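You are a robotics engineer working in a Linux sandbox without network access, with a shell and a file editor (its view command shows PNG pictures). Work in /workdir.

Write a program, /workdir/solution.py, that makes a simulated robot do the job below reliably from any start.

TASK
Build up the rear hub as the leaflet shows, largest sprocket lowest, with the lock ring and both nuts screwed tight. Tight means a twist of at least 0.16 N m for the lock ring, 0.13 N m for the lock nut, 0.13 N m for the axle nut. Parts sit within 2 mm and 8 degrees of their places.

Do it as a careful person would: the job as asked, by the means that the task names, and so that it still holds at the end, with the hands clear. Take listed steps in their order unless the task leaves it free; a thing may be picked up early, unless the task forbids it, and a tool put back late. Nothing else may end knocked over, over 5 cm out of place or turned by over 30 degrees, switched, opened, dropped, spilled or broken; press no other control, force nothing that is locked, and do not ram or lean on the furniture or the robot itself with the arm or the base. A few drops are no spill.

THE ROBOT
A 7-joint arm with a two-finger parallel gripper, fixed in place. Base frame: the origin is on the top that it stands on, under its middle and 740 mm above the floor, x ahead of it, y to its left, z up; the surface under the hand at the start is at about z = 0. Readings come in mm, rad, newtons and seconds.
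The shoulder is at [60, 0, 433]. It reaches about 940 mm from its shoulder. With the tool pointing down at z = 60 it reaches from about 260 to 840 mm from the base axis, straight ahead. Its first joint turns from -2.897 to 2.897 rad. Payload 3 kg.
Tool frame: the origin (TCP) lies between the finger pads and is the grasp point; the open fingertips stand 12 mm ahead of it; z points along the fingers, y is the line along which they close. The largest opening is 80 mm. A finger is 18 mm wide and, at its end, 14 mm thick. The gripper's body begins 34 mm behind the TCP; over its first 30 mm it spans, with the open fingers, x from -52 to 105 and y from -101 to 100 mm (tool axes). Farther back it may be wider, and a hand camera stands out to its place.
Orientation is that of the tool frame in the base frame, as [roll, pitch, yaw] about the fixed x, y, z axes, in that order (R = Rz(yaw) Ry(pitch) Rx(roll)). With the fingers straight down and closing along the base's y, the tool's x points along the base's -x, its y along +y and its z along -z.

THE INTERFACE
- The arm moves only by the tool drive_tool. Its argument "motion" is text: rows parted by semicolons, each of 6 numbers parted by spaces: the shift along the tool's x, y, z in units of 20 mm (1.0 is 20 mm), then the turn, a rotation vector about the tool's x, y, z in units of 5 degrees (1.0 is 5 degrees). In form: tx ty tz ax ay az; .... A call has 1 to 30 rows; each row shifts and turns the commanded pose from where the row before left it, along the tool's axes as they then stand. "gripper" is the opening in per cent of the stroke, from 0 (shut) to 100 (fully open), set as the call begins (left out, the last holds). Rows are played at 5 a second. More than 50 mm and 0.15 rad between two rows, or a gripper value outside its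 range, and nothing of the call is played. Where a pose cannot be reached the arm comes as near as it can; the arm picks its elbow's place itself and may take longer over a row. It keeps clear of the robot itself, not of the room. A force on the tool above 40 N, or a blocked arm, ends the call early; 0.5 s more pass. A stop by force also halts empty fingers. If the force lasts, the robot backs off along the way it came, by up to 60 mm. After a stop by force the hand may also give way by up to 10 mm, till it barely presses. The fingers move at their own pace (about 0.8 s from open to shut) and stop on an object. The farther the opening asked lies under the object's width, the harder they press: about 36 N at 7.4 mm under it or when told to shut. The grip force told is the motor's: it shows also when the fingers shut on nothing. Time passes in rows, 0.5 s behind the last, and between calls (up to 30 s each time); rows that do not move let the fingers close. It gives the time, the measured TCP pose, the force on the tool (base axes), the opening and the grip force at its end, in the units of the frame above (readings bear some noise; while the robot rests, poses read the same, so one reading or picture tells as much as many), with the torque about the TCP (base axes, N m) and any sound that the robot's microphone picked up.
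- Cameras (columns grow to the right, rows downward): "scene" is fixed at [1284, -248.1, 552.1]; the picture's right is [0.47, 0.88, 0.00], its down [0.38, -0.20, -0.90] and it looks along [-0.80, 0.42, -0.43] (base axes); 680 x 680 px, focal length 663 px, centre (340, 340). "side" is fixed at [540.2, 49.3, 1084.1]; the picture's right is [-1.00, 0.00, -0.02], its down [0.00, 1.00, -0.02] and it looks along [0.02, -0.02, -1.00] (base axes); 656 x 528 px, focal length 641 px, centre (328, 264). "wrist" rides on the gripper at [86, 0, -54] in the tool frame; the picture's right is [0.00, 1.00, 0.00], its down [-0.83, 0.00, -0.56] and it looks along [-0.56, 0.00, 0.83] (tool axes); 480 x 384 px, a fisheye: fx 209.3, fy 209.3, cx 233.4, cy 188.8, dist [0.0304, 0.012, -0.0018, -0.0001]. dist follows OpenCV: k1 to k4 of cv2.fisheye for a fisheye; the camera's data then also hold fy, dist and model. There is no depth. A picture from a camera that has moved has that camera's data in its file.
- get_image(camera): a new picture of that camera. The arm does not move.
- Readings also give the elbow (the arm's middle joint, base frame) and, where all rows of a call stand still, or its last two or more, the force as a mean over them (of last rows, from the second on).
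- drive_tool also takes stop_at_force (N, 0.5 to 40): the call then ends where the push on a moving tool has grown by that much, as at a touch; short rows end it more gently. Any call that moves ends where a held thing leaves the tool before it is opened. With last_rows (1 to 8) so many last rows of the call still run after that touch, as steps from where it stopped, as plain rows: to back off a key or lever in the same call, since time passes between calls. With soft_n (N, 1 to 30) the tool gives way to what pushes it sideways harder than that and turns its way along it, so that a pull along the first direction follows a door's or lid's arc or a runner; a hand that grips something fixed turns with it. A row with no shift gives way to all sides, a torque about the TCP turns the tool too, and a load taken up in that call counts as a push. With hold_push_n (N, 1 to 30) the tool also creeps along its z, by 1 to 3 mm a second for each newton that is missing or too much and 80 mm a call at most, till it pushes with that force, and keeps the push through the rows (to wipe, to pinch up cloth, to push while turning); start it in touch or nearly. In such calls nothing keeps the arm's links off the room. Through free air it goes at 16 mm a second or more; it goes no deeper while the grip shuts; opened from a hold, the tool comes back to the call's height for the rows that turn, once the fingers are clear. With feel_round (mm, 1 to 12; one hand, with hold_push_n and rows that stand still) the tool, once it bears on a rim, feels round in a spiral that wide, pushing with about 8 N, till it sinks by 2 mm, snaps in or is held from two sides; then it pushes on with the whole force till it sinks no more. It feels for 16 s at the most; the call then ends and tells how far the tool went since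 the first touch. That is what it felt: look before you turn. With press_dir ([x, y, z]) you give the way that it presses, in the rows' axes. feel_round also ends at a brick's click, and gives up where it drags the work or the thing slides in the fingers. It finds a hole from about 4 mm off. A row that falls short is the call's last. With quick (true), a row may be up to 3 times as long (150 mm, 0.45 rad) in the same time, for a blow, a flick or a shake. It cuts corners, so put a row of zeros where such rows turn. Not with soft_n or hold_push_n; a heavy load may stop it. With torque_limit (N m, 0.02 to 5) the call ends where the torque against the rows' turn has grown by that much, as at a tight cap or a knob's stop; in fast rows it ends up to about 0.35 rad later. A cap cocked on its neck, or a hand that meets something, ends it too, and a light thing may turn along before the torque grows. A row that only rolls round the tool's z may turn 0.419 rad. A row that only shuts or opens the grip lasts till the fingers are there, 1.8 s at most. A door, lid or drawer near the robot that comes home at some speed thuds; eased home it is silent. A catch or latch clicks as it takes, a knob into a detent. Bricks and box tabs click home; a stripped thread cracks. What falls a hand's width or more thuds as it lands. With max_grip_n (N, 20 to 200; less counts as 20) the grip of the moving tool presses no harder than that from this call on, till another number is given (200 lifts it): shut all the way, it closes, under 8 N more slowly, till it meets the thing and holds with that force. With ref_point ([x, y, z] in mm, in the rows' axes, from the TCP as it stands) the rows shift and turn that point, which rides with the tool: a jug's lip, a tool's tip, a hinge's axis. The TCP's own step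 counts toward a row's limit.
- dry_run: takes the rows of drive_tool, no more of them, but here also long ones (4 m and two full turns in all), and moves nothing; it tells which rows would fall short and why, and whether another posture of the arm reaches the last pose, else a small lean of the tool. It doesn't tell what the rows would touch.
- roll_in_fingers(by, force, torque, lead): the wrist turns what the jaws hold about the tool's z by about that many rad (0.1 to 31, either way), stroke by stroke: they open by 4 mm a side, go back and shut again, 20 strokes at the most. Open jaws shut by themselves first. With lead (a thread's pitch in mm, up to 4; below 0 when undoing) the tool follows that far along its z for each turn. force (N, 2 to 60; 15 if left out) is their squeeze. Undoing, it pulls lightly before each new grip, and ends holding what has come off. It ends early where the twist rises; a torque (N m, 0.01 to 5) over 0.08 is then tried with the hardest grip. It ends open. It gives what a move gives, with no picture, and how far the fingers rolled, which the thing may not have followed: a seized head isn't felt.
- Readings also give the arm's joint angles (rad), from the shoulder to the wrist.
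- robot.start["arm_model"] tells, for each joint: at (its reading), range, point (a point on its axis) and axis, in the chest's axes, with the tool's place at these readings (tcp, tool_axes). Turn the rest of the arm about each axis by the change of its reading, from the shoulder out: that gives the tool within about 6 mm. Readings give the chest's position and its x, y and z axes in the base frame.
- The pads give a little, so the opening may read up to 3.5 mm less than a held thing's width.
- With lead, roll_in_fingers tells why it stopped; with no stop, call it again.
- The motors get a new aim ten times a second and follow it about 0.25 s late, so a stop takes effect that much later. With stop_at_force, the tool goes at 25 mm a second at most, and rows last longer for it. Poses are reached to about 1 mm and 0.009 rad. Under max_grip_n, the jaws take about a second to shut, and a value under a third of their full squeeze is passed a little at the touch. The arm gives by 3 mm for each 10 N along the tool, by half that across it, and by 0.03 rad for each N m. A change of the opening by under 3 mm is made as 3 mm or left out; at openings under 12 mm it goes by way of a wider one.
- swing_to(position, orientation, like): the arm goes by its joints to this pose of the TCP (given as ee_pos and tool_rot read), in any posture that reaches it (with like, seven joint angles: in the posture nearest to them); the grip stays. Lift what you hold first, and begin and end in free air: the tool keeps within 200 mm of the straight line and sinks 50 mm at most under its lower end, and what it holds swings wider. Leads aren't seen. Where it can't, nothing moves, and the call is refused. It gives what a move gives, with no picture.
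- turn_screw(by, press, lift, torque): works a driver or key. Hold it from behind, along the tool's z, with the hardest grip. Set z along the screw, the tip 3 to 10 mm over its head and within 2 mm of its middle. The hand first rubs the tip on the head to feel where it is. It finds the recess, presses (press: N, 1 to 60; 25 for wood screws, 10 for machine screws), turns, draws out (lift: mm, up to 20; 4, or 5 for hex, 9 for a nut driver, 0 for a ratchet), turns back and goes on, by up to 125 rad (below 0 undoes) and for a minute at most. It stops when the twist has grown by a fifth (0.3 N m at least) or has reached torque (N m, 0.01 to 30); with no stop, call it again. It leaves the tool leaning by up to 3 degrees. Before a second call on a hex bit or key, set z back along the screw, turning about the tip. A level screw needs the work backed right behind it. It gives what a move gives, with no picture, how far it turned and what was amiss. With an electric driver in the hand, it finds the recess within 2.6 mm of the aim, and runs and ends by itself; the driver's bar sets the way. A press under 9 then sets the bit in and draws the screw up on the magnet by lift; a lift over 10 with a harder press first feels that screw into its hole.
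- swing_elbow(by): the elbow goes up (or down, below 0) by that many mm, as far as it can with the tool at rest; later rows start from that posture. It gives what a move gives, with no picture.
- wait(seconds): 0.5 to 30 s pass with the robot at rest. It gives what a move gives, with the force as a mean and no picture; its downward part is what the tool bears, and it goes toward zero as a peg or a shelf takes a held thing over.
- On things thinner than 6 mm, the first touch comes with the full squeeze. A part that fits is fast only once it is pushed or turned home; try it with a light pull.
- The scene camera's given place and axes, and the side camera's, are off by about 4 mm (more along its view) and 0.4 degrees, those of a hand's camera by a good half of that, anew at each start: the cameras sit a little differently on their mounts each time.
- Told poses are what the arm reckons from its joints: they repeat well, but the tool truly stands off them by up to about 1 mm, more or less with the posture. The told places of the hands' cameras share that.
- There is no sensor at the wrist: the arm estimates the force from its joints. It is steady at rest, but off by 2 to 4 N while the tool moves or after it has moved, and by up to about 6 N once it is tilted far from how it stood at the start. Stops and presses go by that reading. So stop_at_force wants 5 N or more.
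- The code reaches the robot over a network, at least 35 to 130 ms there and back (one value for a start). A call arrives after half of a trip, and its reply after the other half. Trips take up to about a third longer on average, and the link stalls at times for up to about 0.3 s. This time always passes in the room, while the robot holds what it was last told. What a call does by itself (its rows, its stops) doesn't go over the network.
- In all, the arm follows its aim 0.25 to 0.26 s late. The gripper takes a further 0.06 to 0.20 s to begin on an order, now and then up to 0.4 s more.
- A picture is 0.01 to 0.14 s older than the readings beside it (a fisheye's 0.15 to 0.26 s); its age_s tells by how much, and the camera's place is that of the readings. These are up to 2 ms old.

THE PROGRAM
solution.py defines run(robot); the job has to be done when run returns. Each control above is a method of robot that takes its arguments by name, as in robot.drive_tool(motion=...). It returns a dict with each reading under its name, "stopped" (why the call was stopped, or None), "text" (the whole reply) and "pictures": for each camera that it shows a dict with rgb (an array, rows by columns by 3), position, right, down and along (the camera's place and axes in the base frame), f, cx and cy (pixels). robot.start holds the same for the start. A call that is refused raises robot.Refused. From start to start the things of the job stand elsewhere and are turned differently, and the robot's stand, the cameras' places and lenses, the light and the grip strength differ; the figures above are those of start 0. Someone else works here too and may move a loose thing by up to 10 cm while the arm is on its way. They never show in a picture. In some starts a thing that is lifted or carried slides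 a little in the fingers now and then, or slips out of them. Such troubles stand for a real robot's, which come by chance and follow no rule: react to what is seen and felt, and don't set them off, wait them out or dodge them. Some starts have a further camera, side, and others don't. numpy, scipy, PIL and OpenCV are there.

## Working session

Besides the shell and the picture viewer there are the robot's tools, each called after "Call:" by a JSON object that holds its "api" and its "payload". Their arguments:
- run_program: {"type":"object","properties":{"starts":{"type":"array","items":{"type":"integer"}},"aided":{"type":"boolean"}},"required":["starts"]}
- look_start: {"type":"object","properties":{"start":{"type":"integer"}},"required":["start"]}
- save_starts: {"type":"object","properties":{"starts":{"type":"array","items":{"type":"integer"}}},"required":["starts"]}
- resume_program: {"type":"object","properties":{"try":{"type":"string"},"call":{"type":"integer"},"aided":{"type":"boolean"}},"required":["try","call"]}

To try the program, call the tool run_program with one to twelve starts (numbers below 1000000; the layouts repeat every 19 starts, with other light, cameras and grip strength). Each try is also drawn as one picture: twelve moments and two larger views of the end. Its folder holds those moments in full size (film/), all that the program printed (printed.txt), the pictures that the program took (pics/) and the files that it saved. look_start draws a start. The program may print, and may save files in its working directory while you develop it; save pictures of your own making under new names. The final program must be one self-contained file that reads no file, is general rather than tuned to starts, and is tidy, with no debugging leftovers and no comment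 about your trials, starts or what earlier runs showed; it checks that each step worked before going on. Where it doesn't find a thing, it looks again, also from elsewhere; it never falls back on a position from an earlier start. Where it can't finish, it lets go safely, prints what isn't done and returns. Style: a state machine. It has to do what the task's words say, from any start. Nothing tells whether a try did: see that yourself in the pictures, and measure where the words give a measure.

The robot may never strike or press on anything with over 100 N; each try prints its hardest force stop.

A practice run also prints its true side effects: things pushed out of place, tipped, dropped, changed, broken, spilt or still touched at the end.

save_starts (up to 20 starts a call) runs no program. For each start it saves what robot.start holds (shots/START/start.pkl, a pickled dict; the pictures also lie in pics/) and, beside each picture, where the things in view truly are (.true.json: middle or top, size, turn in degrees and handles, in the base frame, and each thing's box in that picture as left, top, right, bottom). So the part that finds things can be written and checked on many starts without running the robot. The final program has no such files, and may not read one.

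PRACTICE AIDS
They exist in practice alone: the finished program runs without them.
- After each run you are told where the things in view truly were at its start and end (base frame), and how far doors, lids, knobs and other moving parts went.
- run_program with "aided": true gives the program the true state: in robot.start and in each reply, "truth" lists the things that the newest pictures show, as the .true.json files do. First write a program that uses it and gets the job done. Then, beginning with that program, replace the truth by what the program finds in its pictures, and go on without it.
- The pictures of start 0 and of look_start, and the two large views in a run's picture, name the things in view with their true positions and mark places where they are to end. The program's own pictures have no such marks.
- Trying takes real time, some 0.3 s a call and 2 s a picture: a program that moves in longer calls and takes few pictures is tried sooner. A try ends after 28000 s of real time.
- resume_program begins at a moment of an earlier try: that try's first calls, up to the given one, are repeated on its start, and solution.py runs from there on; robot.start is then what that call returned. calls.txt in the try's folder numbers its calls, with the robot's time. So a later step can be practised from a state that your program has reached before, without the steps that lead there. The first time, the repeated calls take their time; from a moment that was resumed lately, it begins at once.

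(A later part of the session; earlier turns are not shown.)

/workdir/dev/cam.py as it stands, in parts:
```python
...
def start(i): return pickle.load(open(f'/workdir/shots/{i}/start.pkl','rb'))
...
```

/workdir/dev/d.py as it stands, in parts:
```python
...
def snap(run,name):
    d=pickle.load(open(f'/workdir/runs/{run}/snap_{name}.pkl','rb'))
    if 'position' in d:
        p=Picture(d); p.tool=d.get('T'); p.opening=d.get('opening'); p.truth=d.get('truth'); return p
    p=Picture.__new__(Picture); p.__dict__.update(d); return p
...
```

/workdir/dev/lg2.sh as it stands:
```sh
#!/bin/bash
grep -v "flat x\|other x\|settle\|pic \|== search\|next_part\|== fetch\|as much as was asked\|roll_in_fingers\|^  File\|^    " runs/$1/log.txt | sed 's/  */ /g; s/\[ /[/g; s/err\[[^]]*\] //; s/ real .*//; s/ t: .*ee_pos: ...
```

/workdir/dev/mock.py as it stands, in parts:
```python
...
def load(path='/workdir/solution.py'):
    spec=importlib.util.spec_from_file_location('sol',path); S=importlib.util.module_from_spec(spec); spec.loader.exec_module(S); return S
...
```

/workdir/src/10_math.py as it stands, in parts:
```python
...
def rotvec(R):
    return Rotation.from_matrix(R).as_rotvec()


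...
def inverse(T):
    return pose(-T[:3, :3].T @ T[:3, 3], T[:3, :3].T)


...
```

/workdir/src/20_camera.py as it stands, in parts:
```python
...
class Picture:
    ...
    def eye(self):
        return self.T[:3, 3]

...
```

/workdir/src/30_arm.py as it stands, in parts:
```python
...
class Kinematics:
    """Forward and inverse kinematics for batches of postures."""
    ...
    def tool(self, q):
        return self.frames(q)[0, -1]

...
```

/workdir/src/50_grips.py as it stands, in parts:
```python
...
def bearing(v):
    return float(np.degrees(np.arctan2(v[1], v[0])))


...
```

```bash
cd /workdir; dev/lg2.sh 017_start20 "try_axle dust" 75 190 | grep -v "spots\|FOUND\|take_\|onto_axle\|drive_tool"; grep -m2 -A0 "FEEL" runs/017_start20/log.txt | cut -c1-600
```

```text
 300.3 c107 == try_axle dust seal
 302.3 c108 before (2, 0) [2.08 -0.03 214.78] 
 320.7 c109 FEEL [-1.81 -3.55 168.18] entry 212.60 ee_pos: [518.8, 74.4, 180.3] | wrist_torque: [-0.19, -0.01, 0.02] | opening: 27.2 | the tool went since the first touch: [-3.6, -3.4, -42.7
 323.1 c111 hub x[-0.47 -0.16 0.13 0.17] score 0.65 sup 304 #51
 323.1 c111 held x[-0.27 -0.3 -0.72 0.05 -1.72 0. 0.01] score 0.42 sup 74 [-0.7 1.69 10.32] #52
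 329.1 c115 before (0, -1.5) [-0.34 -1.5 214.65] 
 335.7 c116 FEEL [-0.74 -2.4 169.45] entry 212.60 ee_pos: [519.7, 75.1, 179.9] | wrist_torque: [0.04, 0.0, -0.09] | opening: 27.2 | the tool went since the first touch: [-0.4, -0.7, -41.6] |
 338.1 c118 hub x[0.12 0.17 0.05 0. ] score 0.66 sup 308 #53
 338.1 c118 held x[-0.24 0.01 -0.6 -0.32 -1.33 -0. 0.01] score 0.39 sup 68 [-0.94 1.7 9.73] #54
 341.4 c120 before (-2.2, 1.5) [-2.1 1.52 214.13] 
 354.1 c121 FEEL [-1.21 -2.73 169.93] entry 212.60 ee_pos: [519.6, 75.0, 179.7] | wrist_torque: [0.11, 0.15, 0.08] | opening: 27.4 | the tool went since the first touch: [0.8, -4.2, -41.9] |
 356.3 c123 hub x[-0.23 0.02 0.19 0.01] score 0.65 sup 303 #55
 356.3 c123 held x[-0.4 0.05 -1.06 -0.67 1.59 0. 0.01] score 0.37 sup 61 [-1.33 1.74 8.66] #56
 364.0 c128 pushed True [0.77 0.16 211.03] entry 212.60 seat 170.90 [-0.7, 0.5, 2.7] 27.40 
 373.3 c129 FEEL [-1.55 -2.79 171.05] entry 212.60 ee_pos: [519.4, 75.0, 179.9] | wrist_torque: [0.06, 0.11, -0.21] | opening: 27.4 | the tool went since the first touch: [-2.1, -2.8, -40.2]
 384.1 c140 axle sleeve x[-0.59 -0.88 0.05 -0. -0. -0. ] score 0.78 sup 119 #57
 387.7 c143 gripped 16.00 26.00 [0.19 -0.05 8.9 ] 
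 394.8 c149 hub x[0.05 0.23 0.93 -0.09] score 0.61 sup 525 #58
 394.8 c149 held x[0.05 1.68 0.14 0.17 -0.62 0. -0. ] score 0.47 sup 46 [0.24 1.63 9.04] #59
 394.8 c149 == try_axle axle sleeve
 398.1 c151 before (2, 0) [2.14 0.15 218.04] 
 407.0 c152 FEEL [1.46 -0.82 180.15] entry 215.70 ee_pos: [520.9, 73.7, 190.1] | wrist_torque: [-0.1, -0.11, -0.07] | opening: 16.0 | the tool went since the first touch: [-0.8, -0.9, -0.1] 
 409.0 c154 hub x[0.61 0.12 0.48 0.09] score 0.69 sup 301 #60
 409.0 c154 held x[-0.05 0.06 -0.12 0.15 -0.29 0. 0. ] score 0.49 sup 47 [0.19 1.69 8.92] #61
 414.9 c158 before (0, -1.5) [-0.54 -1.75 217.8 ] 
 420.8 c159 FEEL [0.62 -0.6 180.29] entry 215.70 ee_pos: [520.6, 74.1, 189.7] | wrist_torque: [0.1, 0.17, -0.01] | opening: 16.0 | the tool went since the first touch: [1.0, 1.2, -34.0] | st
 422.8 c161 hub x[0.07 -0.38 0.01 0.02] score 0.69 sup 304 #62
 422.8 c161 held x[-0.04 0.04 -0.1 0.04 -0.17 0. 0. ] score 0.50 sup 48 [0.15 1.73 8.82] #63
 428.7 c165 before (-2.2, 1.5) [-2.05 0.86 217.47] 
 436.1 c166 FEEL [1.17 0.46 180.77] entry 215.70 ee_pos: [521.2, 74.7, 189.6] | wrist_torque: [0.0, 0.02, 0.04] | opening: 16.0 | the tool went since the first touch: [2.8, -0.6, -34.2] | st
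 438.1 c168 hub x[-0.01 0.15 0.24 -0.03] score 0.70 sup 305 #64
 438.1 c168 held x[-0.04 0.15 -0.13 0.28 -0.6 0. 0. ] score 0.51 sup 48 [0.11 1.88 8.69] #65
 445.8 c170 pushed True [0.78 -0.06 180.57] entry 215.70 seat 182.00 [0.5, 0.1, 4.4] 16.00 
 456.4 c182 lock nut x[0.05 0.79 -0.01 0. 0. -0.18] score 0.71 sup 119 #66
 460.2 c185 gripped 16.40 25.80 [-0.16 -0.12 9.88] 
 467.7 c192 hub x[-1.16 0.14 -0.49 0.18] score 0.67 sup 558 #67
 467.7 c192 held x[0.33 1.59 0.65 -0.04 0.12 0.92 0. ] score 0.44 sup 47 [0.17 1.47 10.53] #68
 467.7 c192 == try_axle lock nut
 473.9 c196 before (2, 0) [1.96 0.5 216.45] 
 480.0 c197 FEEL [-0.12 -2.71 197.56] entry 214.20 ee_pos: [518.8, 75.0, 207.6] | wrist_torque: [-0.16, -0.16, -0.06] | opening: 16.2 | the tool went since the first touch: [-2.4, -3.1, -16.
 481.4 c199 hub x[0.4 0.16 0.08 -0.14] score 0.70 sup 299 #69
 481.4 c199 held x[0.29 0.17 0.58 0. 0.18 0.41 0. ] score 0.47 sup 51 [0.46 1.64 11.11] #70
 487.3 c203 before (0, -1.5) [0.03 -1.8 216.42] 
 491.0 c204 FEEL [-0.55 -2.99 196.92] entry 214.20 ee_pos: [518.5, 75.1, 208.1] | wrist_torque: [0.16, 0.06, 0.25] | opening: 16.2 | the tool went since the first touch: [-0.6, -0.8, -15.9] 
 492.4 c206 hub x[-0.17 -0.04 0.09 -0.09] score 0.68 sup 291 #71
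 492.4 c206 held x[0.46 0.02 1. 0.15 0.33 -1.03 -0. ] score 0.45 sup 48 [0.92 1.66 12.11] #72
 498.4 c210 before (-2.2, 1.5) [-1.45 1.37 216.4 ] 
 508.0 c211 FEEL [-0.11 -2.84 197.1 ] entry 214.20 ee_pos: [518.4, 75.2, 209.3] | wrist_torque: [0.03, 0.12, 0.03] | opening: 16.2 | the tool went since the first touch: [0.8, -4.5, -16.8] |
 509.4 c213 hub x[0.39 -0.11 0.21 0.09] score 0.69 sup 296 #73
 509.4 c213 held x[0.22 0.1 0.54 0.08 0.24 0.56 -0.01] score 0.45 sup 49 [1.14 1.76 12.65] #74
 516.6 c218 pushed True [-0.24 0.21 213.83] entry 214.20 seat 191.40 [0.0, 0.0, 1.4] 16.20 
 522.1 c219 FEEL [-0.52 -2.82 196.84] entry 214.20 ee_pos: [518.1, 75.2, 209.7] | wrist_torque: [-0.3, -0.18, -0.01] | opening: 16.2 | the tool went since the first touch: [-0.8, -3.1, -16.9
 583.5 c221 ROLL ee_pos: [519.8, 74.5, 205.6] | wrist_torque: [-0.1, 0.01, -0.06]  rolled: 20.595 | strokes: 7 
 643.2 c222 ROLL ee_pos: [520.3, 74.9, 205.5] | wrist_torque: [-0.22, -0.05, -0.01]  rolled: 16.232 | strokes: 6 
 688.6 c223 ROLL ee_pos: [519.3, 74.0, 205.5] | wrist_torque: [-0.01, -0.01, -0.21]  rolled: 4.276 | strokes: 5 | stopped: TORQUE 
 700.7 c225 ROLL 0.30 ee_pos: [519.0, 74.0, 205.4] | wrist_torque: [-0.24, 0.03, 0.13]  rolled: 0.035 | strokes: 2 | stopped: TORQUE 
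 700.7 c226 hub x[-0.1 -0.42 0.48 -0.14] score 0.67 sup 292 #75
 700.7 c226 hubyaw -0.08 
 706.8 c227 ROLL 0.45 ee_pos: [519.1, 74.4, 205.4] | wrist_torque: [0.16, -0.1, -0.21]  rolled: 0.593 | strokes: 1 
 706.8 c228 hub x[0.02 0.01 0.41 0. ] score 0.72 sup 327 #76
 320.7 c109 FEEL [ -1.81  -3.55 168.18] entry 212.60 ee_pos: [518.8, 74.4, 180.3] | wrist_torque: [-0.19, -0.01, 0.02] | opening: 27.2 | the tool went since the first touch: [-3.6, -3.4, -42.7] | stopped in row 2: it sank and bears again, or is held from two sides; the commanded pose is now the measured one 
--
 335.7 c116 FEEL [ -0.74  -2.4  169.45] entry 212.60 ee_pos: [519.7, 75.1, 179.9] | wrist_torque: [0.04, 0.0, -0.09] | opening: 27.2 | the tool went since the first touch: [-0.4, -0.7, -41.6] | stopped in row 2: it sank and bears again, or is held from two sides; the commanded pose is now the measured one 
```

```bash
cd /workdir; cat > dev/t29.py <<'E'
exec(open('/workdir/dev/t14.py').read().split("if __name__")[0])
r='017_start20'
for n in range(20,75):
    try: p=snap(r,n)
    except Exception: break
    if p.held is not None and p.tool is not None:
        print(n,p.part[:9].ljust(9),'tcp',p.tool[:3,3],'yaw_y %.0f'%bearing(p.tool[:3,1]),'z',p.tool[:2,2]*57.3,'held',p.held[:3,3],'hub',p.hub[:3,3])
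s=pickle.load(open(sorted(glob.glob(f'/workdir/runs/{r}/state_*.pkl'))[-1],'rb')); D=inverse(s['told'])@s['mount']; print(D[:3,3],np.degrees(rotvec(D[:3,:3])), s['mount'][:3,3],s['told'][:3,3])
E
python dev/t29.py; grep calibration runs/017_start20/log.txt | cut -c1-300; cat runs/017_start20/calls.txt | sed -n '196,198p;219,222p' | cut -c1-300
```

```text
25 lock ring tcp [517.97  75.97 234.29] yaw_y 30 z [-0.39  0.31] held [-0.18  0.04 10.3 ] hub [519.55  76.05  -0.02]
26 lock ring tcp [520.11  76.67 234.01] yaw_y 120 z [-0.17 -0.2 ] held [-0.18  0.04 10.3 ] hub [519.55  76.05  -0.02]
27 lock ring tcp [519.81  74.5  178.59] yaw_y 120 z [-0.29 -0.28] held [-0.35  1.76  9.95] hub [519.95  76.08   0.26]
28 lock ring tcp [520.63  74.93 175.9 ] yaw_y 124 z [-0.53  0.23] held [-0.35  1.76  9.95] hub [519.95  76.08   0.26]
29 lock ring tcp [520.54  74.58 175.99] yaw_y 114 z [-0.42  0.33] held [-0.35  1.76  9.95] hub [519.95  76.08   0.26]
30 lock ring tcp [519.88  74.65 175.72] yaw_y 80 z [-0.29  0.43] held [-0.35  1.76  9.95] hub [519.78  76.07   0.37]
34 dust seal tcp [521.22  77.63 229.56] yaw_y -180 z [ 0.31 -0.08] held [-0.11  0.3  11.46] hub [519.77  76.22   0.34]
35 dust seal tcp [519.38  79.21 228.88] yaw_y -90 z [0.2  0.33] held [-0.11  0.3  11.46] hub [519.77  76.22   0.34]
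36 dust seal tcp [518.45  77.36 229.84] yaw_y -91 z [0.43 0.18] held [-0.43  1.99 11.04] hub [520.2   75.98   1.08]
37 dust seal tcp [519.08  77.65 227.83] yaw_y -90 z [0.1  0.25] held [-0.7   1.69 10.32] hub [519.72  75.83   0.13]
38 dust seal tcp [518.97  77.44 228.14] yaw_y -90 z [ 0.09 -0.08] held [-0.94  1.7   9.73] hub [519.85  76.     0.05]
39 dust seal tcp [519.03  77.82 179.65] yaw_y -90 z [ 0.15 -0.09] held [-1.33  1.74  8.66] hub [519.62  76.02   0.19]
43 axle slee tcp [520.29  77.2  230.15] yaw_y 165 z [ 0.02 -0.16] held [ 0.19 -0.05  8.9 ] hub [519.62  76.02   0.19]
44 axle slee tcp [519.49  75.71 230.11] yaw_y 76 z [-0.25 -0.  ] held [ 0.19 -0.05  8.9 ] hub [519.62  76.02   0.19]
45 axle slee tcp [520.74  73.79 230.88] yaw_y 75 z [0.12 0.64] held [0.24 1.63 9.04] hub [519.66  76.25   0.93]
46 axle slee tcp [520.74  73.73 229.76] yaw_y 75 z [ 0.25 -0.06] held [0.19 1.69 8.92] hub [520.27  76.37   0.48]
47 axle slee tcp [521.15  74.35 229.03] yaw_y 76 z [0.09 0.19] held [0.15 1.73 8.82] hub [520.34  75.98   0.01]
48 axle slee tcp [520.43  74.1  189.52] yaw_y 75 z [0.09 0.2 ] held [0.11 1.88 8.69] hub [520.33  76.13   0.24]
52 lock nut  tcp [521.12  77.54 229.31] yaw_y 180 z [ 0.18 -0.18] held [-0.16 -0.12  9.88] hub [520.33  76.13   0.24]
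53 lock nut  tcp [519.56  78.65 228.96] yaw_y -90 z [0.28 0.27] held [-0.16 -0.12  9.88] hub [520.33  76.13   0.24]
54 lock nut  tcp [518.12  77.5  228.58] yaw_y -89 z [0.46 0.29] held [ 0.17  1.47 10.53] hub [519.16  76.27  -0.49]
55 lock nut  tcp [517.73  77.42 230.16] yaw_y -88 z [ 0.14 -0.09] held [ 0.46  1.64 11.11] hub [519.56  76.43   0.08]
56 lock nut  tcp [517.82  77.54 230.78] yaw_y -90 z [-0.07  0.16] held [ 0.92  1.66 12.11] hub [519.39  76.39   0.09]
57 lock nut  tcp [517.6   77.79 209.43] yaw_y -89 z [0.23 0.18] held [ 1.14  1.76 12.65] hub [519.78  76.28   0.21]
58 lock nut  tcp [519.99  74.72 205.63] yaw_y 131 z [0.48 0.11] held [ 1.14  1.76 12.65] hub [519.78  76.28   0.21]
59 lock nut  tcp [519.69  74.13 205.42] yaw_y 123 z [0.45 0.09] held [ 1.14  1.76 12.65] hub [519.78  76.28   0.21]
60 lock nut  tcp [519.07  74.19 205.24] yaw_y 89 z [ 0.44 -0.11] held [ 1.14  1.76 12.65] hub [519.67  75.85   0.48]
64 washer    tcp [518.51  76.49 226.24] yaw_y 15 z [-0.21  0.31] held [-0.06  0.07  9.32] hub [519.7   75.87   0.41]
65 washer    tcp [519.95  76.   226.1 ] yaw_y 105 z [-0.06 -0.22] held [-0.06  0.07  9.32] hub [519.7   75.87   0.41]
66 washer    tcp [519.19  74.46 224.65] yaw_y 105 z [ 0.16 -0.17] held [-0.22  1.75  8.85] hub [519.82  76.03  -0.28]
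67 washer    tcp [519.2   74.48 224.57] yaw_y 105 z [ 0.18 -0.18] held [-0.22  1.75  8.85] hub [519.58  76.2    0.11]
[ 0.85  0.66 -1.22] [-0.23  0.05  0.14] [ 86.15   2.17 -55.61] [ 86.01   1.31 -54.23]
  11.6 c10 calibration x[ 1.07  1.19 -0.02  0.93  0.85  0.66 -1.22 -0.23  0.05  0.14] err[0.04 0.04 0.2  0.23 0.35 0.16 0.2  0.03 0.13 0.19] score 0.56 sup 2622  #2
196 473.9 s drive_tool
197 480.0 s drive_tool
198 481.4 s drive_tool
219 522.1 s drive_tool
220 522.1 s get_image
221 583.5 s roll_in_fingers
222 643.2 s roll_in_fingers
```

```bash
cd /workdir; cat > dev/t30.py <<'E'
exec(open('/workdir/dev/t14.py').read().split("if __name__")[0])
for r in sys.argv[1:]:
    s=pickle.load(open(sorted(glob.glob(f'/workdir/runs/{r}/state_*.pkl'))[-1],'rb'))
    st=cam.start(int(r.split('start')[1])%19); kin=Kinematics(st)
    A=[];B=[];W=[];Rs=[]
    for n in range(1,200):
        try: p=snap(r,n)
        except Exception: break
        if p.tool is None: continue
        C=p.tool@s['told']; T=kin.tool(p.q)
        A.append(np.hstack([T[:3,:3],np.eye(3)])); B.append(C[:3,3]-T[:3,3]); W.append(np.degrees(rotvec(p.tool[:3,:3]@T[:3,:3].T))); Rs.append(T[:3,:3])
    A=np.vstack(A);B=np.hstack(B); x=np.linalg.lstsq(A,B,rcond=None)[0]
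    print(r,'n',len(B)//3,'told',s['told'][:3,3],'m',x[:3],'b',x[3:],'rms',np.std((A@x-B).reshape(-1,3),0),'rot',np.mean(W,0),np.std(W,0))
E
python dev/t30.py 017_start20 017_start24 016_start21 016_start32 013_start1 013_start4 013_start17 013_start6
```

```text
017_start20 n 67 told [ 86.01   1.31 -54.23] m [ 85.62  -0.1  -54.3 ] b [-0.08  1.22  0.18] rms [0.32 0.5  0.33] rot [ 0.04 -0.05  0.05] [0.11 0.11 0.07]
017_start24 n 38 told [ 85.1   -1.13 -54.4 ] m [ 85.53   0.01 -54.54] b [ 0.36 -0.87 -0.22] rms [0.37 0.34 0.28] rot [-0.07  0.09  0.  ] [0.1  0.08 0.07]
016_start21 n 73 told [ 85.1    0.62 -54.3 ] m [ 85.53   0.11 -54.03] b [0.46 0.86 0.41] rms [0.32 0.47 0.31] rot [0.01 0.   0.01] [0.05 0.09 0.09]
016_start32 n 79 told [ 85.2    0.82 -54.  ] m [ 85.63   0.04 -54.44] b [ 0.62  0.92 -0.12] rms [0.45 0.32 0.28] rot [ 0.03 -0.02  0.05] [0.05 0.05 0.08]
013_start1 n 91 told [ 85.8   -0.43 -54.2 ] m [ 85.66   0.01 -54.58] b [-0.21 -0.79 -0.08] rms [0.29 0.41 0.28] rot [ 0.04 -0.03 -0.  ] [0.06 0.06 0.07]
013_start4 n 41 told [ 86.2   -1.22 -54.5 ] m [ 85.72  -0.07 -54.32] b [-0.44 -1.01 -0.02] rms [0.43 0.32 0.29] rot [-0.    0.03 -0.09] [0.08 0.07 0.07]
013_start17 n 52 told [ 84.9   1.1 -54.4] m [ 85.67  -0.   -54.6 ] b [ 0.49  1.16 -0.31] rms [0.4  0.26 0.29] rot [ 0.04  0.05 -0.01] [0.09 0.07 0.1 ]
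013_start6 n 51 told [ 85.41  -0.78 -54.03] m [ 85.63   0.01 -54.52] b [ 0.39 -0.81 -0.23] rms [0.33 0.44 0.37] rot [-0.03  0.03  0.01] [0.08 0.09 0.09]
```

```bash
cd /workdir; for r in 016_start32 016_start21 016_start37; do echo $r; grep "== try_axle\|rolled\|pushed" runs/$r/log.txt | sed 's/  */ /g; s/\[ /[/g; s/ real .*//; s/rolled t: [0-9.]* | ee_pos: //; s/| tool_rot.*opening/ op/; s/| finger_force.*fingers rolled/ rolled/; s/\[.chest.*//; s/the twist at the wrist rose to the torque asked for/TQ/' | cut -c1-170; done | head -60
```

```text
016_start32
 144.8 c69 == try_axle lock ring
 148.5 c72 pushed True [-0.48 -0.09 168.47] entry 168.90 seat 163.80 [0.4, -0.6, -2.3] 39.00 
 179.7 c74 [286.5, -463.4, 177.4]  op', 'pictures', 'stopped', 'strokes', 't', 'text', 'tool_rot', 'truth', 'wrist_torque'] 
 221.4 c76 [286.4, -463.4, 176.7]  op', 'pictures', 'stopped', 'strokes', 't', 'text', 'tool_rot', 'truth', 'wrist_torque'] 
 248.4 c78 [285.9, -463.1, 176.8]  op', 'pictures', 'stopped', 'strokes', 't', 'text', 'tool_rot', 'truth', 'wrist_torque'] 
 275.0 c103 == try_axle dust seal
 283.4 c109 pushed True [-0.85 1. 210.67] entry 212.60 seat 170.90 [-0.6, 0.8, -1.3] 25.10 
 343.7 c154 == try_axle axle sleeve
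 353.0 c158 pushed False [-0.9 0.53 181.65] entry 215.70 seat 182.00 [3.3, -0.8, 1.1] 15.90 
 397.7 c184 == try_axle lock nut
 406.6 c189 pushed True [0.01 -0.03 196.98] entry 214.20 seat 191.50 [-0.8, 1.2, 0.1] 16.30 
 435.7 c191 [286.1, -463.2, 205.6]  op', 'pictures', 'stopped', 'strokes', 't', 'text', 'tool_rot', 'truth', 'wrist_torque'] 
 465.0 c193 [287.0, -462.3, 204.8]  op', 'pictures', 'stopped', 'strokes', 't', 'text', 'tool_rot', 'truth', 'wrist_torque'] 
 535.4 c195 [286.4, -463.4, 201.2]  op', 'pictures', 'stopped', 'strokes', 't', 'text', 'tool_rot', 'truth', 'wrist_torque'] 
 576.0 c197 [285.9, -463.0, 200.4]  op', 'pictures', 'stopped', 'strokes', 't', 'text', 'tool_rot', 'truth', 'wrist_torque'] 
 601.1 c220 == try_axle washer
 604.7 c223 pushed True [0.15 -0.39 211.66] entry 211.20 seat 196.50 [-0.1, -0.2, 0.3] 21.40 
 628.7 c246 == try_axle axle nut
 635.4 c251 pushed True [0.14 0.71 213.37] entry 214.20 seat 201.50 [-1.7, -0.3, -0.1] 16.30 
 655.2 c253 [285.5, -462.5, 222.2]  op', 'pictures', 'stopped', 'strokes', 't', 'text', 'tool_rot', 'truth', 'wrist_torque'] 
 692.0 c255 [286.0, -463.1, 221.0]  op', 'pictures', 'stopped', 'strokes', 't', 'text', 'tool_rot', 'truth', 'wrist_torque'] 
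 760.6 c257 [286.0, -462.1, 218.1]  op', 'pictures', 'stopped', 'strokes', 't', 'text', 'tool_rot', 'truth', 'wrist_torque'] 
 827.5 c259 [286.0, -462.8, 216.0]  op', 'pictures', 'stopped', 'strokes', 't', 'text', 'tool_rot', 'truth', 'wrist_torque'] 
016_start21
 167.2 c79 == try_axle lock ring
 175.4 c85 pushed True [-0.29 0.58 167.75] entry 168.90 seat 163.80 [-1.2, 1.1, 0.2] 39.30 
 206.1 c87 [520.0, 74.9, 177.8]  op', 'pictures', 'stopped', 'strokes', 't', 'text', 'tool_rot', 'truth', 'wrist_torque'] 
 246.6 c89 [519.5, 74.7, 177.3]  op', 'pictures', 'stopped', 'strokes', 't', 'text', 'tool_rot', 'truth', 'wrist_torque'] 
 271.9 c91 [519.8, 74.7, 176.9]  op', 'pictures', 'stopped', 'strokes', 't', 'text', 'tool_rot', 'truth', 'wrist_torque'] 
 325.7 c134 == try_axle dust seal
 333.6 c140 pushed True [0.05 0.01 212.09] entry 212.60 seat 170.90 [0.1, 0.7, 0.6] 21.40 
 355.3 c160 == try_axle axle sleeve
 361.7 c165 pushed True [-0.56 -0.19 214.52] entry 215.70 seat 182.00 [-0.6, 0.4, 1.1] 16.00 
 383.5 c187 == try_axle lock nut
 391.5 c193 pushed True [0.11 0.32 213.89] entry 214.20 seat 191.50 [0.1, 0.2, 1.9] 16.40 
 412.4 c195 [524.0, 72.0, 226.4]  op', 'pictures', 'stopped', 'strokes', 't', 'text', 'tool_rot', 'truth', 'wrist_torque'] 
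 414.6 c197 [524.0, 71.9, 226.4]  op', 'pictures', 'stopped', 'strokes', 't', 'text', 'tool_rot', 'truth', 'wrist_torque'] 
 416.8 c199 [524.0, 71.9, 226.4]  op', 'pictures', 'stopped', 'strokes', 't', 'text', 'tool_rot', 'truth', 'wrist_torque'] 
 418.9 c201 [524.0, 71.9, 226.4]  op', 'pictures', 'stopped', 'strokes', 't', 'text', 'tool_rot', 'truth', 'wrist_torque'] 
 421.1 c203 [524.0, 71.9, 226.4]  op', 'pictures', 'stopped', 'strokes', 't', 'text', 'tool_rot', 'truth', 'wrist_torque'] 
 423.3 c205 [524.0, 71.9, 226.4]  op', 'pictures', 'stopped', 'strokes', 't', 'text', 'tool_rot', 'truth', 'wrist_torque'] 
 425.5 c207 [524.0, 71.9, 226.4]  op', 'pictures', 'stopped', 'strokes', 't', 'text', 'tool_rot', 'truth', 'wrist_torque'] 
 427.8 c209 [524.0, 72.0, 226.4]  op', 'pictures', 'stopped', 'strokes', 't', 'text', 'tool_rot', 'truth', 'wrist_torque'] 
 449.4 c230 == try_axle washer
 457.1 c236 pushed True [0.15 0.85 213.19] entry 211.20 seat 196.50 [-1.1, 0.7, 0.7] 21.40 
016_start37
 175.7 c87 == try_axle lock ring
 184.1 c93 pushed True [0.85 0.06 169.13] entry 168.90 seat 163.80 [0.2, -2.0, 1.4] 39.50 
 213.8 c95 [520.2, 74.9, 177.2]  op', 'pictures', 'stopped', 'strokes', 't', 'text', 'tool_rot', 'truth', 'wrist_torque'] 
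 252.4 c97 [520.1, 74.4, 176.8]  op', 'pictures', 'stopped', 'strokes', 't', 'text', 'tool_rot', 'truth', 'wrist_torque'] 
 278.2 c99 [520.2, 74.5, 177.2]  op', 'pictures', 'stopped', 'strokes', 't', 'text', 'tool_rot', 'truth', 'wrist_torque'] 
 304.2 c123 == try_axle dust seal
 312.6 c129 pushed True [-0.08 0.05 211.72] entry 212.60 seat 170.90 [1.7, -0.9, 1.7] 22.80 
 340.1 c152 == try_axle axle sleeve
 352.6 c158 pushed True [1.62 0.08 180.73] entry 215.70 seat 182.00 [0.1, -0.2, 2.0] 15.70 
```

```bash
cd /workdir; for r in runs/013_* runs/012_*; do echo -n "$r: "; grep "gripped" $r/log.txt | awk '{printf "%s ", $4}'; echo; done; dev/lg2.sh 013_start1 "take_spacer" 60 170
```

```text
runs/013_start1: 1.50 1.50 39.60 1.50 39.90 1.20 39.90 75.00 39.60 67.20 39.90 59.10 39.90 51.30 
runs/013_start11: 1.60 1.60 40.00 1.60 40.00 1.60 39.90 75.10 39.90 
runs/013_start14: 1.70 1.70 39.80 1.70 40.00 1.40 40.00 75.30 39.80 67.30 40.10 59.20 40.00 51.30 
runs/013_start17: 1.70 1.60 39.80 1.60 40.00 1.30 39.80 75.10 
runs/013_start4: 1.80 1.80 39.90 1.80 39.90 1.50 
runs/013_start6: 1.60 1.60 40.00 1.60 39.80 1.40 39.60 75.20 
runs/012_start0: 1.60 1.60 39.70 1.60 39.70 1.40 
runs/012_start10: 1.60 1.80 40.00 1.60 40.00 1.60 40.00 
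runs/012_start17: 1.70 1.70 39.70 1.70 40.00 
runs/012_start4: 1.80 1.80 39.90 1.80 39.90 1.50 39.90 75.30 
runs/012_start6: 1.60 1.60 39.80 1.60 39.80 1.40 39.60 75.10 39.60 67.10 
 116.7 c83 == take_spacer spacer 1
 132.0 c92 spacer 1 x[-0.52 0.66 -0.54 0.3 -0.28 -0. ] score 0.82 sup 252 #13
 134.9 c94 gripped 39.60 40.80 [-3.22 -0.19 5.11] 
 136.1 c95 == thread_ring spacer 1
 141.9 c101 held x[-0.7 0.33 -0.32 -1.18 -0.12 0. ] score 0.80 sup 568 #14
 141.9 c101 hub x[-0.65 0.37 0.38 0. ] score 0.42 sup 164 #15
 144.0 c103 held x[0.03 0.13 0.11 -1.37 0.19 0. ] score 0.80 sup 286 #16
 144.0 c103 hub x[0.07 -0.13 0.35 0. ] score 0.37 sup 230 #17
 144.0 c103 hub x[0.07 -0.14 0.38 -0.01] score 0.38 sup 232 #18
 151.7 c106 -> False [0.18 0.55 140.67] low 140.40 [2.8, 0.5, 1.0] 
 151.7 c107 held x[-0.14 0.08 0.28 0.29 0.06 0. ] score 0.81 sup 52 #19
 154.4 c109 == check_seat spacer 1
 154.4 c110 hub x[0.17 -0.86 0.3 -0.12] score 0.45 sup 101 #20
 154.4 c110 seat x[0.09 0. -2.64 6.55 3.67 -0. ] score 0.80 sup 121 [0.79 0.8 0.8 0.75 0.3 0.31 0.3 0.28 0.15 0.15 0.14] #21
 154.4 c110 == press_down spacer 1
 163.4 c113 press False 1.35 
 164.3 c114 == check_seat spacer 1
 164.3 c115 hub x[0.38 0.93 0.55 0. ] score 0.34 sup 78 #22
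 164.3 c115 hub x[0.4 0.97 0.53 -0.02] score 0.34 sup 79 #23
 164.3 c115 seat x[-0.09 -0.15 -0.67 -1.58 0.59 -0. ] score 0.88 sup 101 [0.86 0.88 0.85 0.79 0.67 0.59 0.43 0.42 0.39 0.34 0.32] #24
 164.3 c115 == press_down spacer 1
 177.8 c122 press False 0.80 
 178.8 c123 == check_seat spacer 1
 178.8 c124 hub x[0.61 -0.21 0.18 0. ] score 0.35 sup 80 #25
 178.8 c124 hub x[0.63 -0.24 0.2 -0.01] score 0.35 sup 80 #26
 178.8 c124 seat x[-0.13 0.49 -0.01 -0.04 -0.06 0. ] score 0.89 sup 70 [0.89 0.87 0.83 0.73 0.65 0.54 0.42 0.41 0.37 0.36 0.29] #27
 178.8 c124 == pinch_plate 24 tooth sprocket
 189.6 c132 24 tooth sprocket x[-0.18 -0.79 0.43 -0.07 0.36 0.1 ] score 0.44 sup 486 #28
 197.5 c138 gripped 1.50 41.50 [-0.11 -0.35 43.75] 
 199.1 c139 == thread_plate 24 tooth sprocket
 208.2 c147 hub x[-1.07 -0.01 0.69 -0.1 ] score 0.60 sup 410 #29
 210.1 c149 hub x[0.16 -0.15 0.6 0.35] score 0.56 sup 621 #30
 213.3 c151 -> True [0.36 0.29 161.14] low 154.90 [1.5, 1.2, 0.3] 
 219.3 c152 wiggle [0.5 0.06 160.86] [3.0, 2.4, -0.3] 1.50 
 220.7 c153 -> True [0.86 0.48 155.49] low 154.90 [2.6, 1.5, -0.6] 
 226.2 c157 tap False 19.55 
 227.3 c158 == check_seat 24 tooth sprocket
 227.3 c159 hub x[-0.03 0.15 0.53 -0.15] score 0.61 sup 256 #31
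 227.3 c159 seat x[0.09 0.28 -0.11 -0.34 0.13 0.56] score 0.52 sup 140 [0.52 0.51 0.31 0.17 0.14 0.14 0.14 0.14 0.15 0.42] #32
 227.3 c159 == take_spacer spacer 2
 243.5 c170 spacer 2 x[-0.39 0.74 -0.46 0.1 0.39 -0. ] score 0.84 sup 266 #33
 250.8 c175 gripped 39.90 41.40 [-1.95 0.24 5.46] 
 251.9 c176 == thread_ring spacer 2
 258.6 c183 held x[-0.63 1.11 -0.48 -1.18 0.25 -0. ] score 0.78 sup 557 #34
 258.6 c183 hub x[0.1 0.69 0.39 0. ] score 0.35 sup 116 #35
 258.6 c183 hub x[0.12 0.72 0.4 -0.01] score 0.35 sup 117 #36
 261.0 c185 held x[-0. 0.02 -0.11 -0.28 -0.4 -0. ] score 0.81 sup 238 #37
 261.0 c185 hub x[0.1 -0.04 0.67 0. ] score 0.32 sup 182 #38
 261.0 c185 hub x[0.1 -0.05 0.67 -0.02] score 0.33 sup 182 #39
 267.8 c188 -> False [0.38 0.43 144.55] low 144.90 [3.3, -0.9, 1.6] 
 267.8 c189 held x[-0.07 0.09 -0.03 1.3 -0.23 -0. ] score 0.88 sup 121 #40
 270.6 c191 == check_seat spacer 2
 270.6 c192 hub x[-0.04 -0.3 0.25 0. ] score 0.48 sup 107 #41
 270.6 c192 seat x[-0.18 0.02 -0.55 0.08 0.08 -0. ] score 0.87 sup 86 [0.87 0.84 0.82 0.76 0.3 0.29 0.29 0.27 0.25 0.12] #42
 270.6 c192 == pinch_plate 21 tooth sprocket
 278.4 c199 21 tooth sprocket x[-0.16 -0.55 1.05 -0.11 0.31 0.24] score 0.44 sup 471 #43
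 282.5 c202 gripped 1.20 41.00 [-0.12 -0.2 41.92] 
 284.0 c203 == thread_plate 21 tooth sprocket
 292.2 c210 hub x[-0.93 -0.36 0.82 0.3 ] score 0.61 sup 394 #44
 294.2 c212 hub x[0.2 -0.17 0.7 0.06] score 0.58 sup 624 #45
```

```bash
cd /workdir; for r in runs/013_* runs/012_*; do awk -v r=$r '/== take_cog/{c=1; n=$5} /== check_seat/{c=0} c&&/gripped|held x|->/{s=$0; gsub(/ +/," ",s); gsub(/err\[[^]]*\]/,"",s); sub(/^ *[0-9.]+ c[0-9]+ /,"",s); sub(/ sup.*/,"",s); sub(/low.*/,"",s); if($0~/gripped/) printf "\n%s %s ", substr(r,6),n; printf "%s;", s}' $r/log.txt; done | cut -c1-330
```

```text
013_start1 18 gripped 75.00 40.50 [-2.93 0.04 3.3 ] ;held x[ 0.26 -0.98 -0.59 -0.35 0.3 -0.09]  score 0.58;held x[-0.01 -0.04 -0.23 -0.36 -0.46 0.04]  score 0.58;-> True [ 0.33 1.03 150.34] ;held x[ 0.07 0.05 0.02 0.15 0.35 -0.03]  score 0.71;
013_start1 16 gripped 67.20 40.80 [-2.59 0.16 3.46] ;held x[ 0.62 -0.14 -0.75 -0.81 -0.06 -0.49]  score 0.59;held x[ 0.03 -0.02 -0.12 0.53 0.23 -0.01]  score 0.61;-> True [ 0.16 0.65 153.68] ;held x[-0.03 0.13 0.22 0.3 -0.07 -0.01]  score 0.69;
013_start1 14 gripped 59.10 41.00 [-4.96 -0.06 4.46] ;held x[ 0.29 -0.32 -0.41 -1.17 0.96 -0.3 ]  score 0.53;held x[ 0.05 -0. -0.71 0.51 -0.69 0.12]  score 0.59;-> False [ 0.48 0.5 156. ] ;held x[ 0.03 0.04 0.29 0.35 0.54 -0.07]  score 0.60;
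013_start1 12 gripped 51.30 40.70 [-6.49 0.74 7.51] ;held x[ 1.07 -0.5 0.09 -2.09 0.19 0.17]  score 0.50;held x[ 0.03 0.11 -0.7 0.92 0.1 0.01]  score 0.59;-> True [ -0.24 -0.11 161.56] ;-> False [ 0.23 0.65 160.07] ;held x[-0. 0. 0.02 1.25 0.04 0.03]  score 0.56;
013_start11 18 gripped 75.10 25.90 [-2.98 -0.23 2.98] ;held x[-1.27 -0.25 -0.1 -0.4 0.3 -0.2 ]  score 0.56;held x[ 0.01 -0.08 -0.2 -0.15 0.55 -0.02]  score 0.53;-> True [ -0.03 0.04 153.57] ;held x[ 0.02 0.07 0.01 0.06 -0.73 0.1 ]  score 0.65;
013_start14 18 gripped 75.30 26.90 [-2.58 0.2 3.33] ;held x[-0.53 -0.49 1.79 -0.23 0.77 -9.61]  score 0.56;held x[ 0.05 -0.15 -0.49 -0.12 -0.07 0.01]  score 0.55;-> True [ 0.11 -0.5 161.2 ] ;-> False [ 0.89 -0.8 153.58] ;held x[ 0.01 0.11 0.37 -3.2 0.42 -0.01]  score 0.67;
013_start14 16 gripped 67.30 26.30 [-3.17 -0.01 3.33] ;held x[-0.58 -0.01 -3.28 1.12 0.08 -0.95]  score 0.55;held x[ 0.04 -0.05 -0.73 1.01 -0.03 0.03]  score 0.53;-> True [ 1.07 -0.33 160.8 ] ;-> False [ 0.58 -0.39 150.71] ;held x[-0.16 0.25 0.42 0.94 -0.36 -0.02]  score 0.49;
013_start14 14 gripped 59.20 26.60 [-5.84 0.07 4.11] ;held x[-0.76 -1.06 1.15 -1.34 1.29 -0.83]  score 0.47;held x[ 0.06 -0.01 -0.68 2.52 -1.21 0.37]  score 0.50;-> True [ 0.05 0.06 161.07] ;-> False [ 0.54 -1.07 157.19] ;held x[-0. 0.08 0.28 -3.96 0.82 -0.04]  score 0.57;
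013_start14 12 gripped 51.30 27.00 [-6.53 1.41 7.84] ;held x[ 0.87 -0.03 1.94 -3.68 0.06 0.89]  score 0.43;held x[ 0.05 0.16 -0.93 2.3 -0.34 0.07]  score 0.53;-> False [ -0.05 -0.73 161.14] ;held x[-0.04 -0.01 0.06 -0.72 0.71 0.01]  score 0.52;
013_start17 18 gripped 75.10 32.90 [-2.64 0.19 3.5 ] ;held x[-0.95 0.19 -1.07 -0.38 0.63 0.48]  score 0.58;held x[-0.01 -0.09 -0.36 -0.38 -0.59 0.08]  score 0.57;-> True [ -0.02 -0. 160.95] ;-> True [ 0.35 1.26 160.97] ;-> True [ -0.16 0.09 161.06] ;-> True [ 0.24 0.96 160.97] ;-> True [ 0.26 0.76 160.87] ;-> True [ 0.33 0.56 16
013_start6 18 gripped 75.20 37.20 [-2.98 0.18 3.81] ;held x[ 0.6 -1.06 -0.08 1.53 1.53 2.44]  score 0.13;
012_start4 18 gripped 75.30 31.90 [-2.54 0.27 3.39] ;
012_start6 18 gripped 75.10 37.30 [-2.3 0.16 3.35] ;held x[ 0.77 -0.54 -1.65 2.32 0.05 -1.56]  score 0.55;held x[ 0.03 -0.08 -0.4 -0.25 0.13 -0.05]  score 0.55;-> True [ 0.32 0.5 160.56] [-2.5, 3.9, -0.3] ;-> True [ 0.42 0.4 160.26] [-2.4, 3.3, -0.3] ;-> True [ 1.16 -1.07 157.35] [-1.4, 3.5, -2.4] ;-> False [ 1.07 -0.86 154.46] 
012_start6 16 gripped 67.10 36.40 [-2.91 0.77 3.28] ;held x[ 1.57 -0.48 1.3 0.04 0.45 -0.05]  score 0.53;held x[ 0.14 -0.07 -0.85 0.38 -0.21 0.05]  score 0.53;-> True [ -0. -0.44 157.89] [0.0, 3.3, -0.6] ;-> True [ 0.4 -0.43 157.59] [0.2, 3.5, -0.5] ;-> True [ 0.91 -1.01 157.29] [-0.9, 4.9, -0.3] ;-> True [ 1.01 -1.01 157.19] [-
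```

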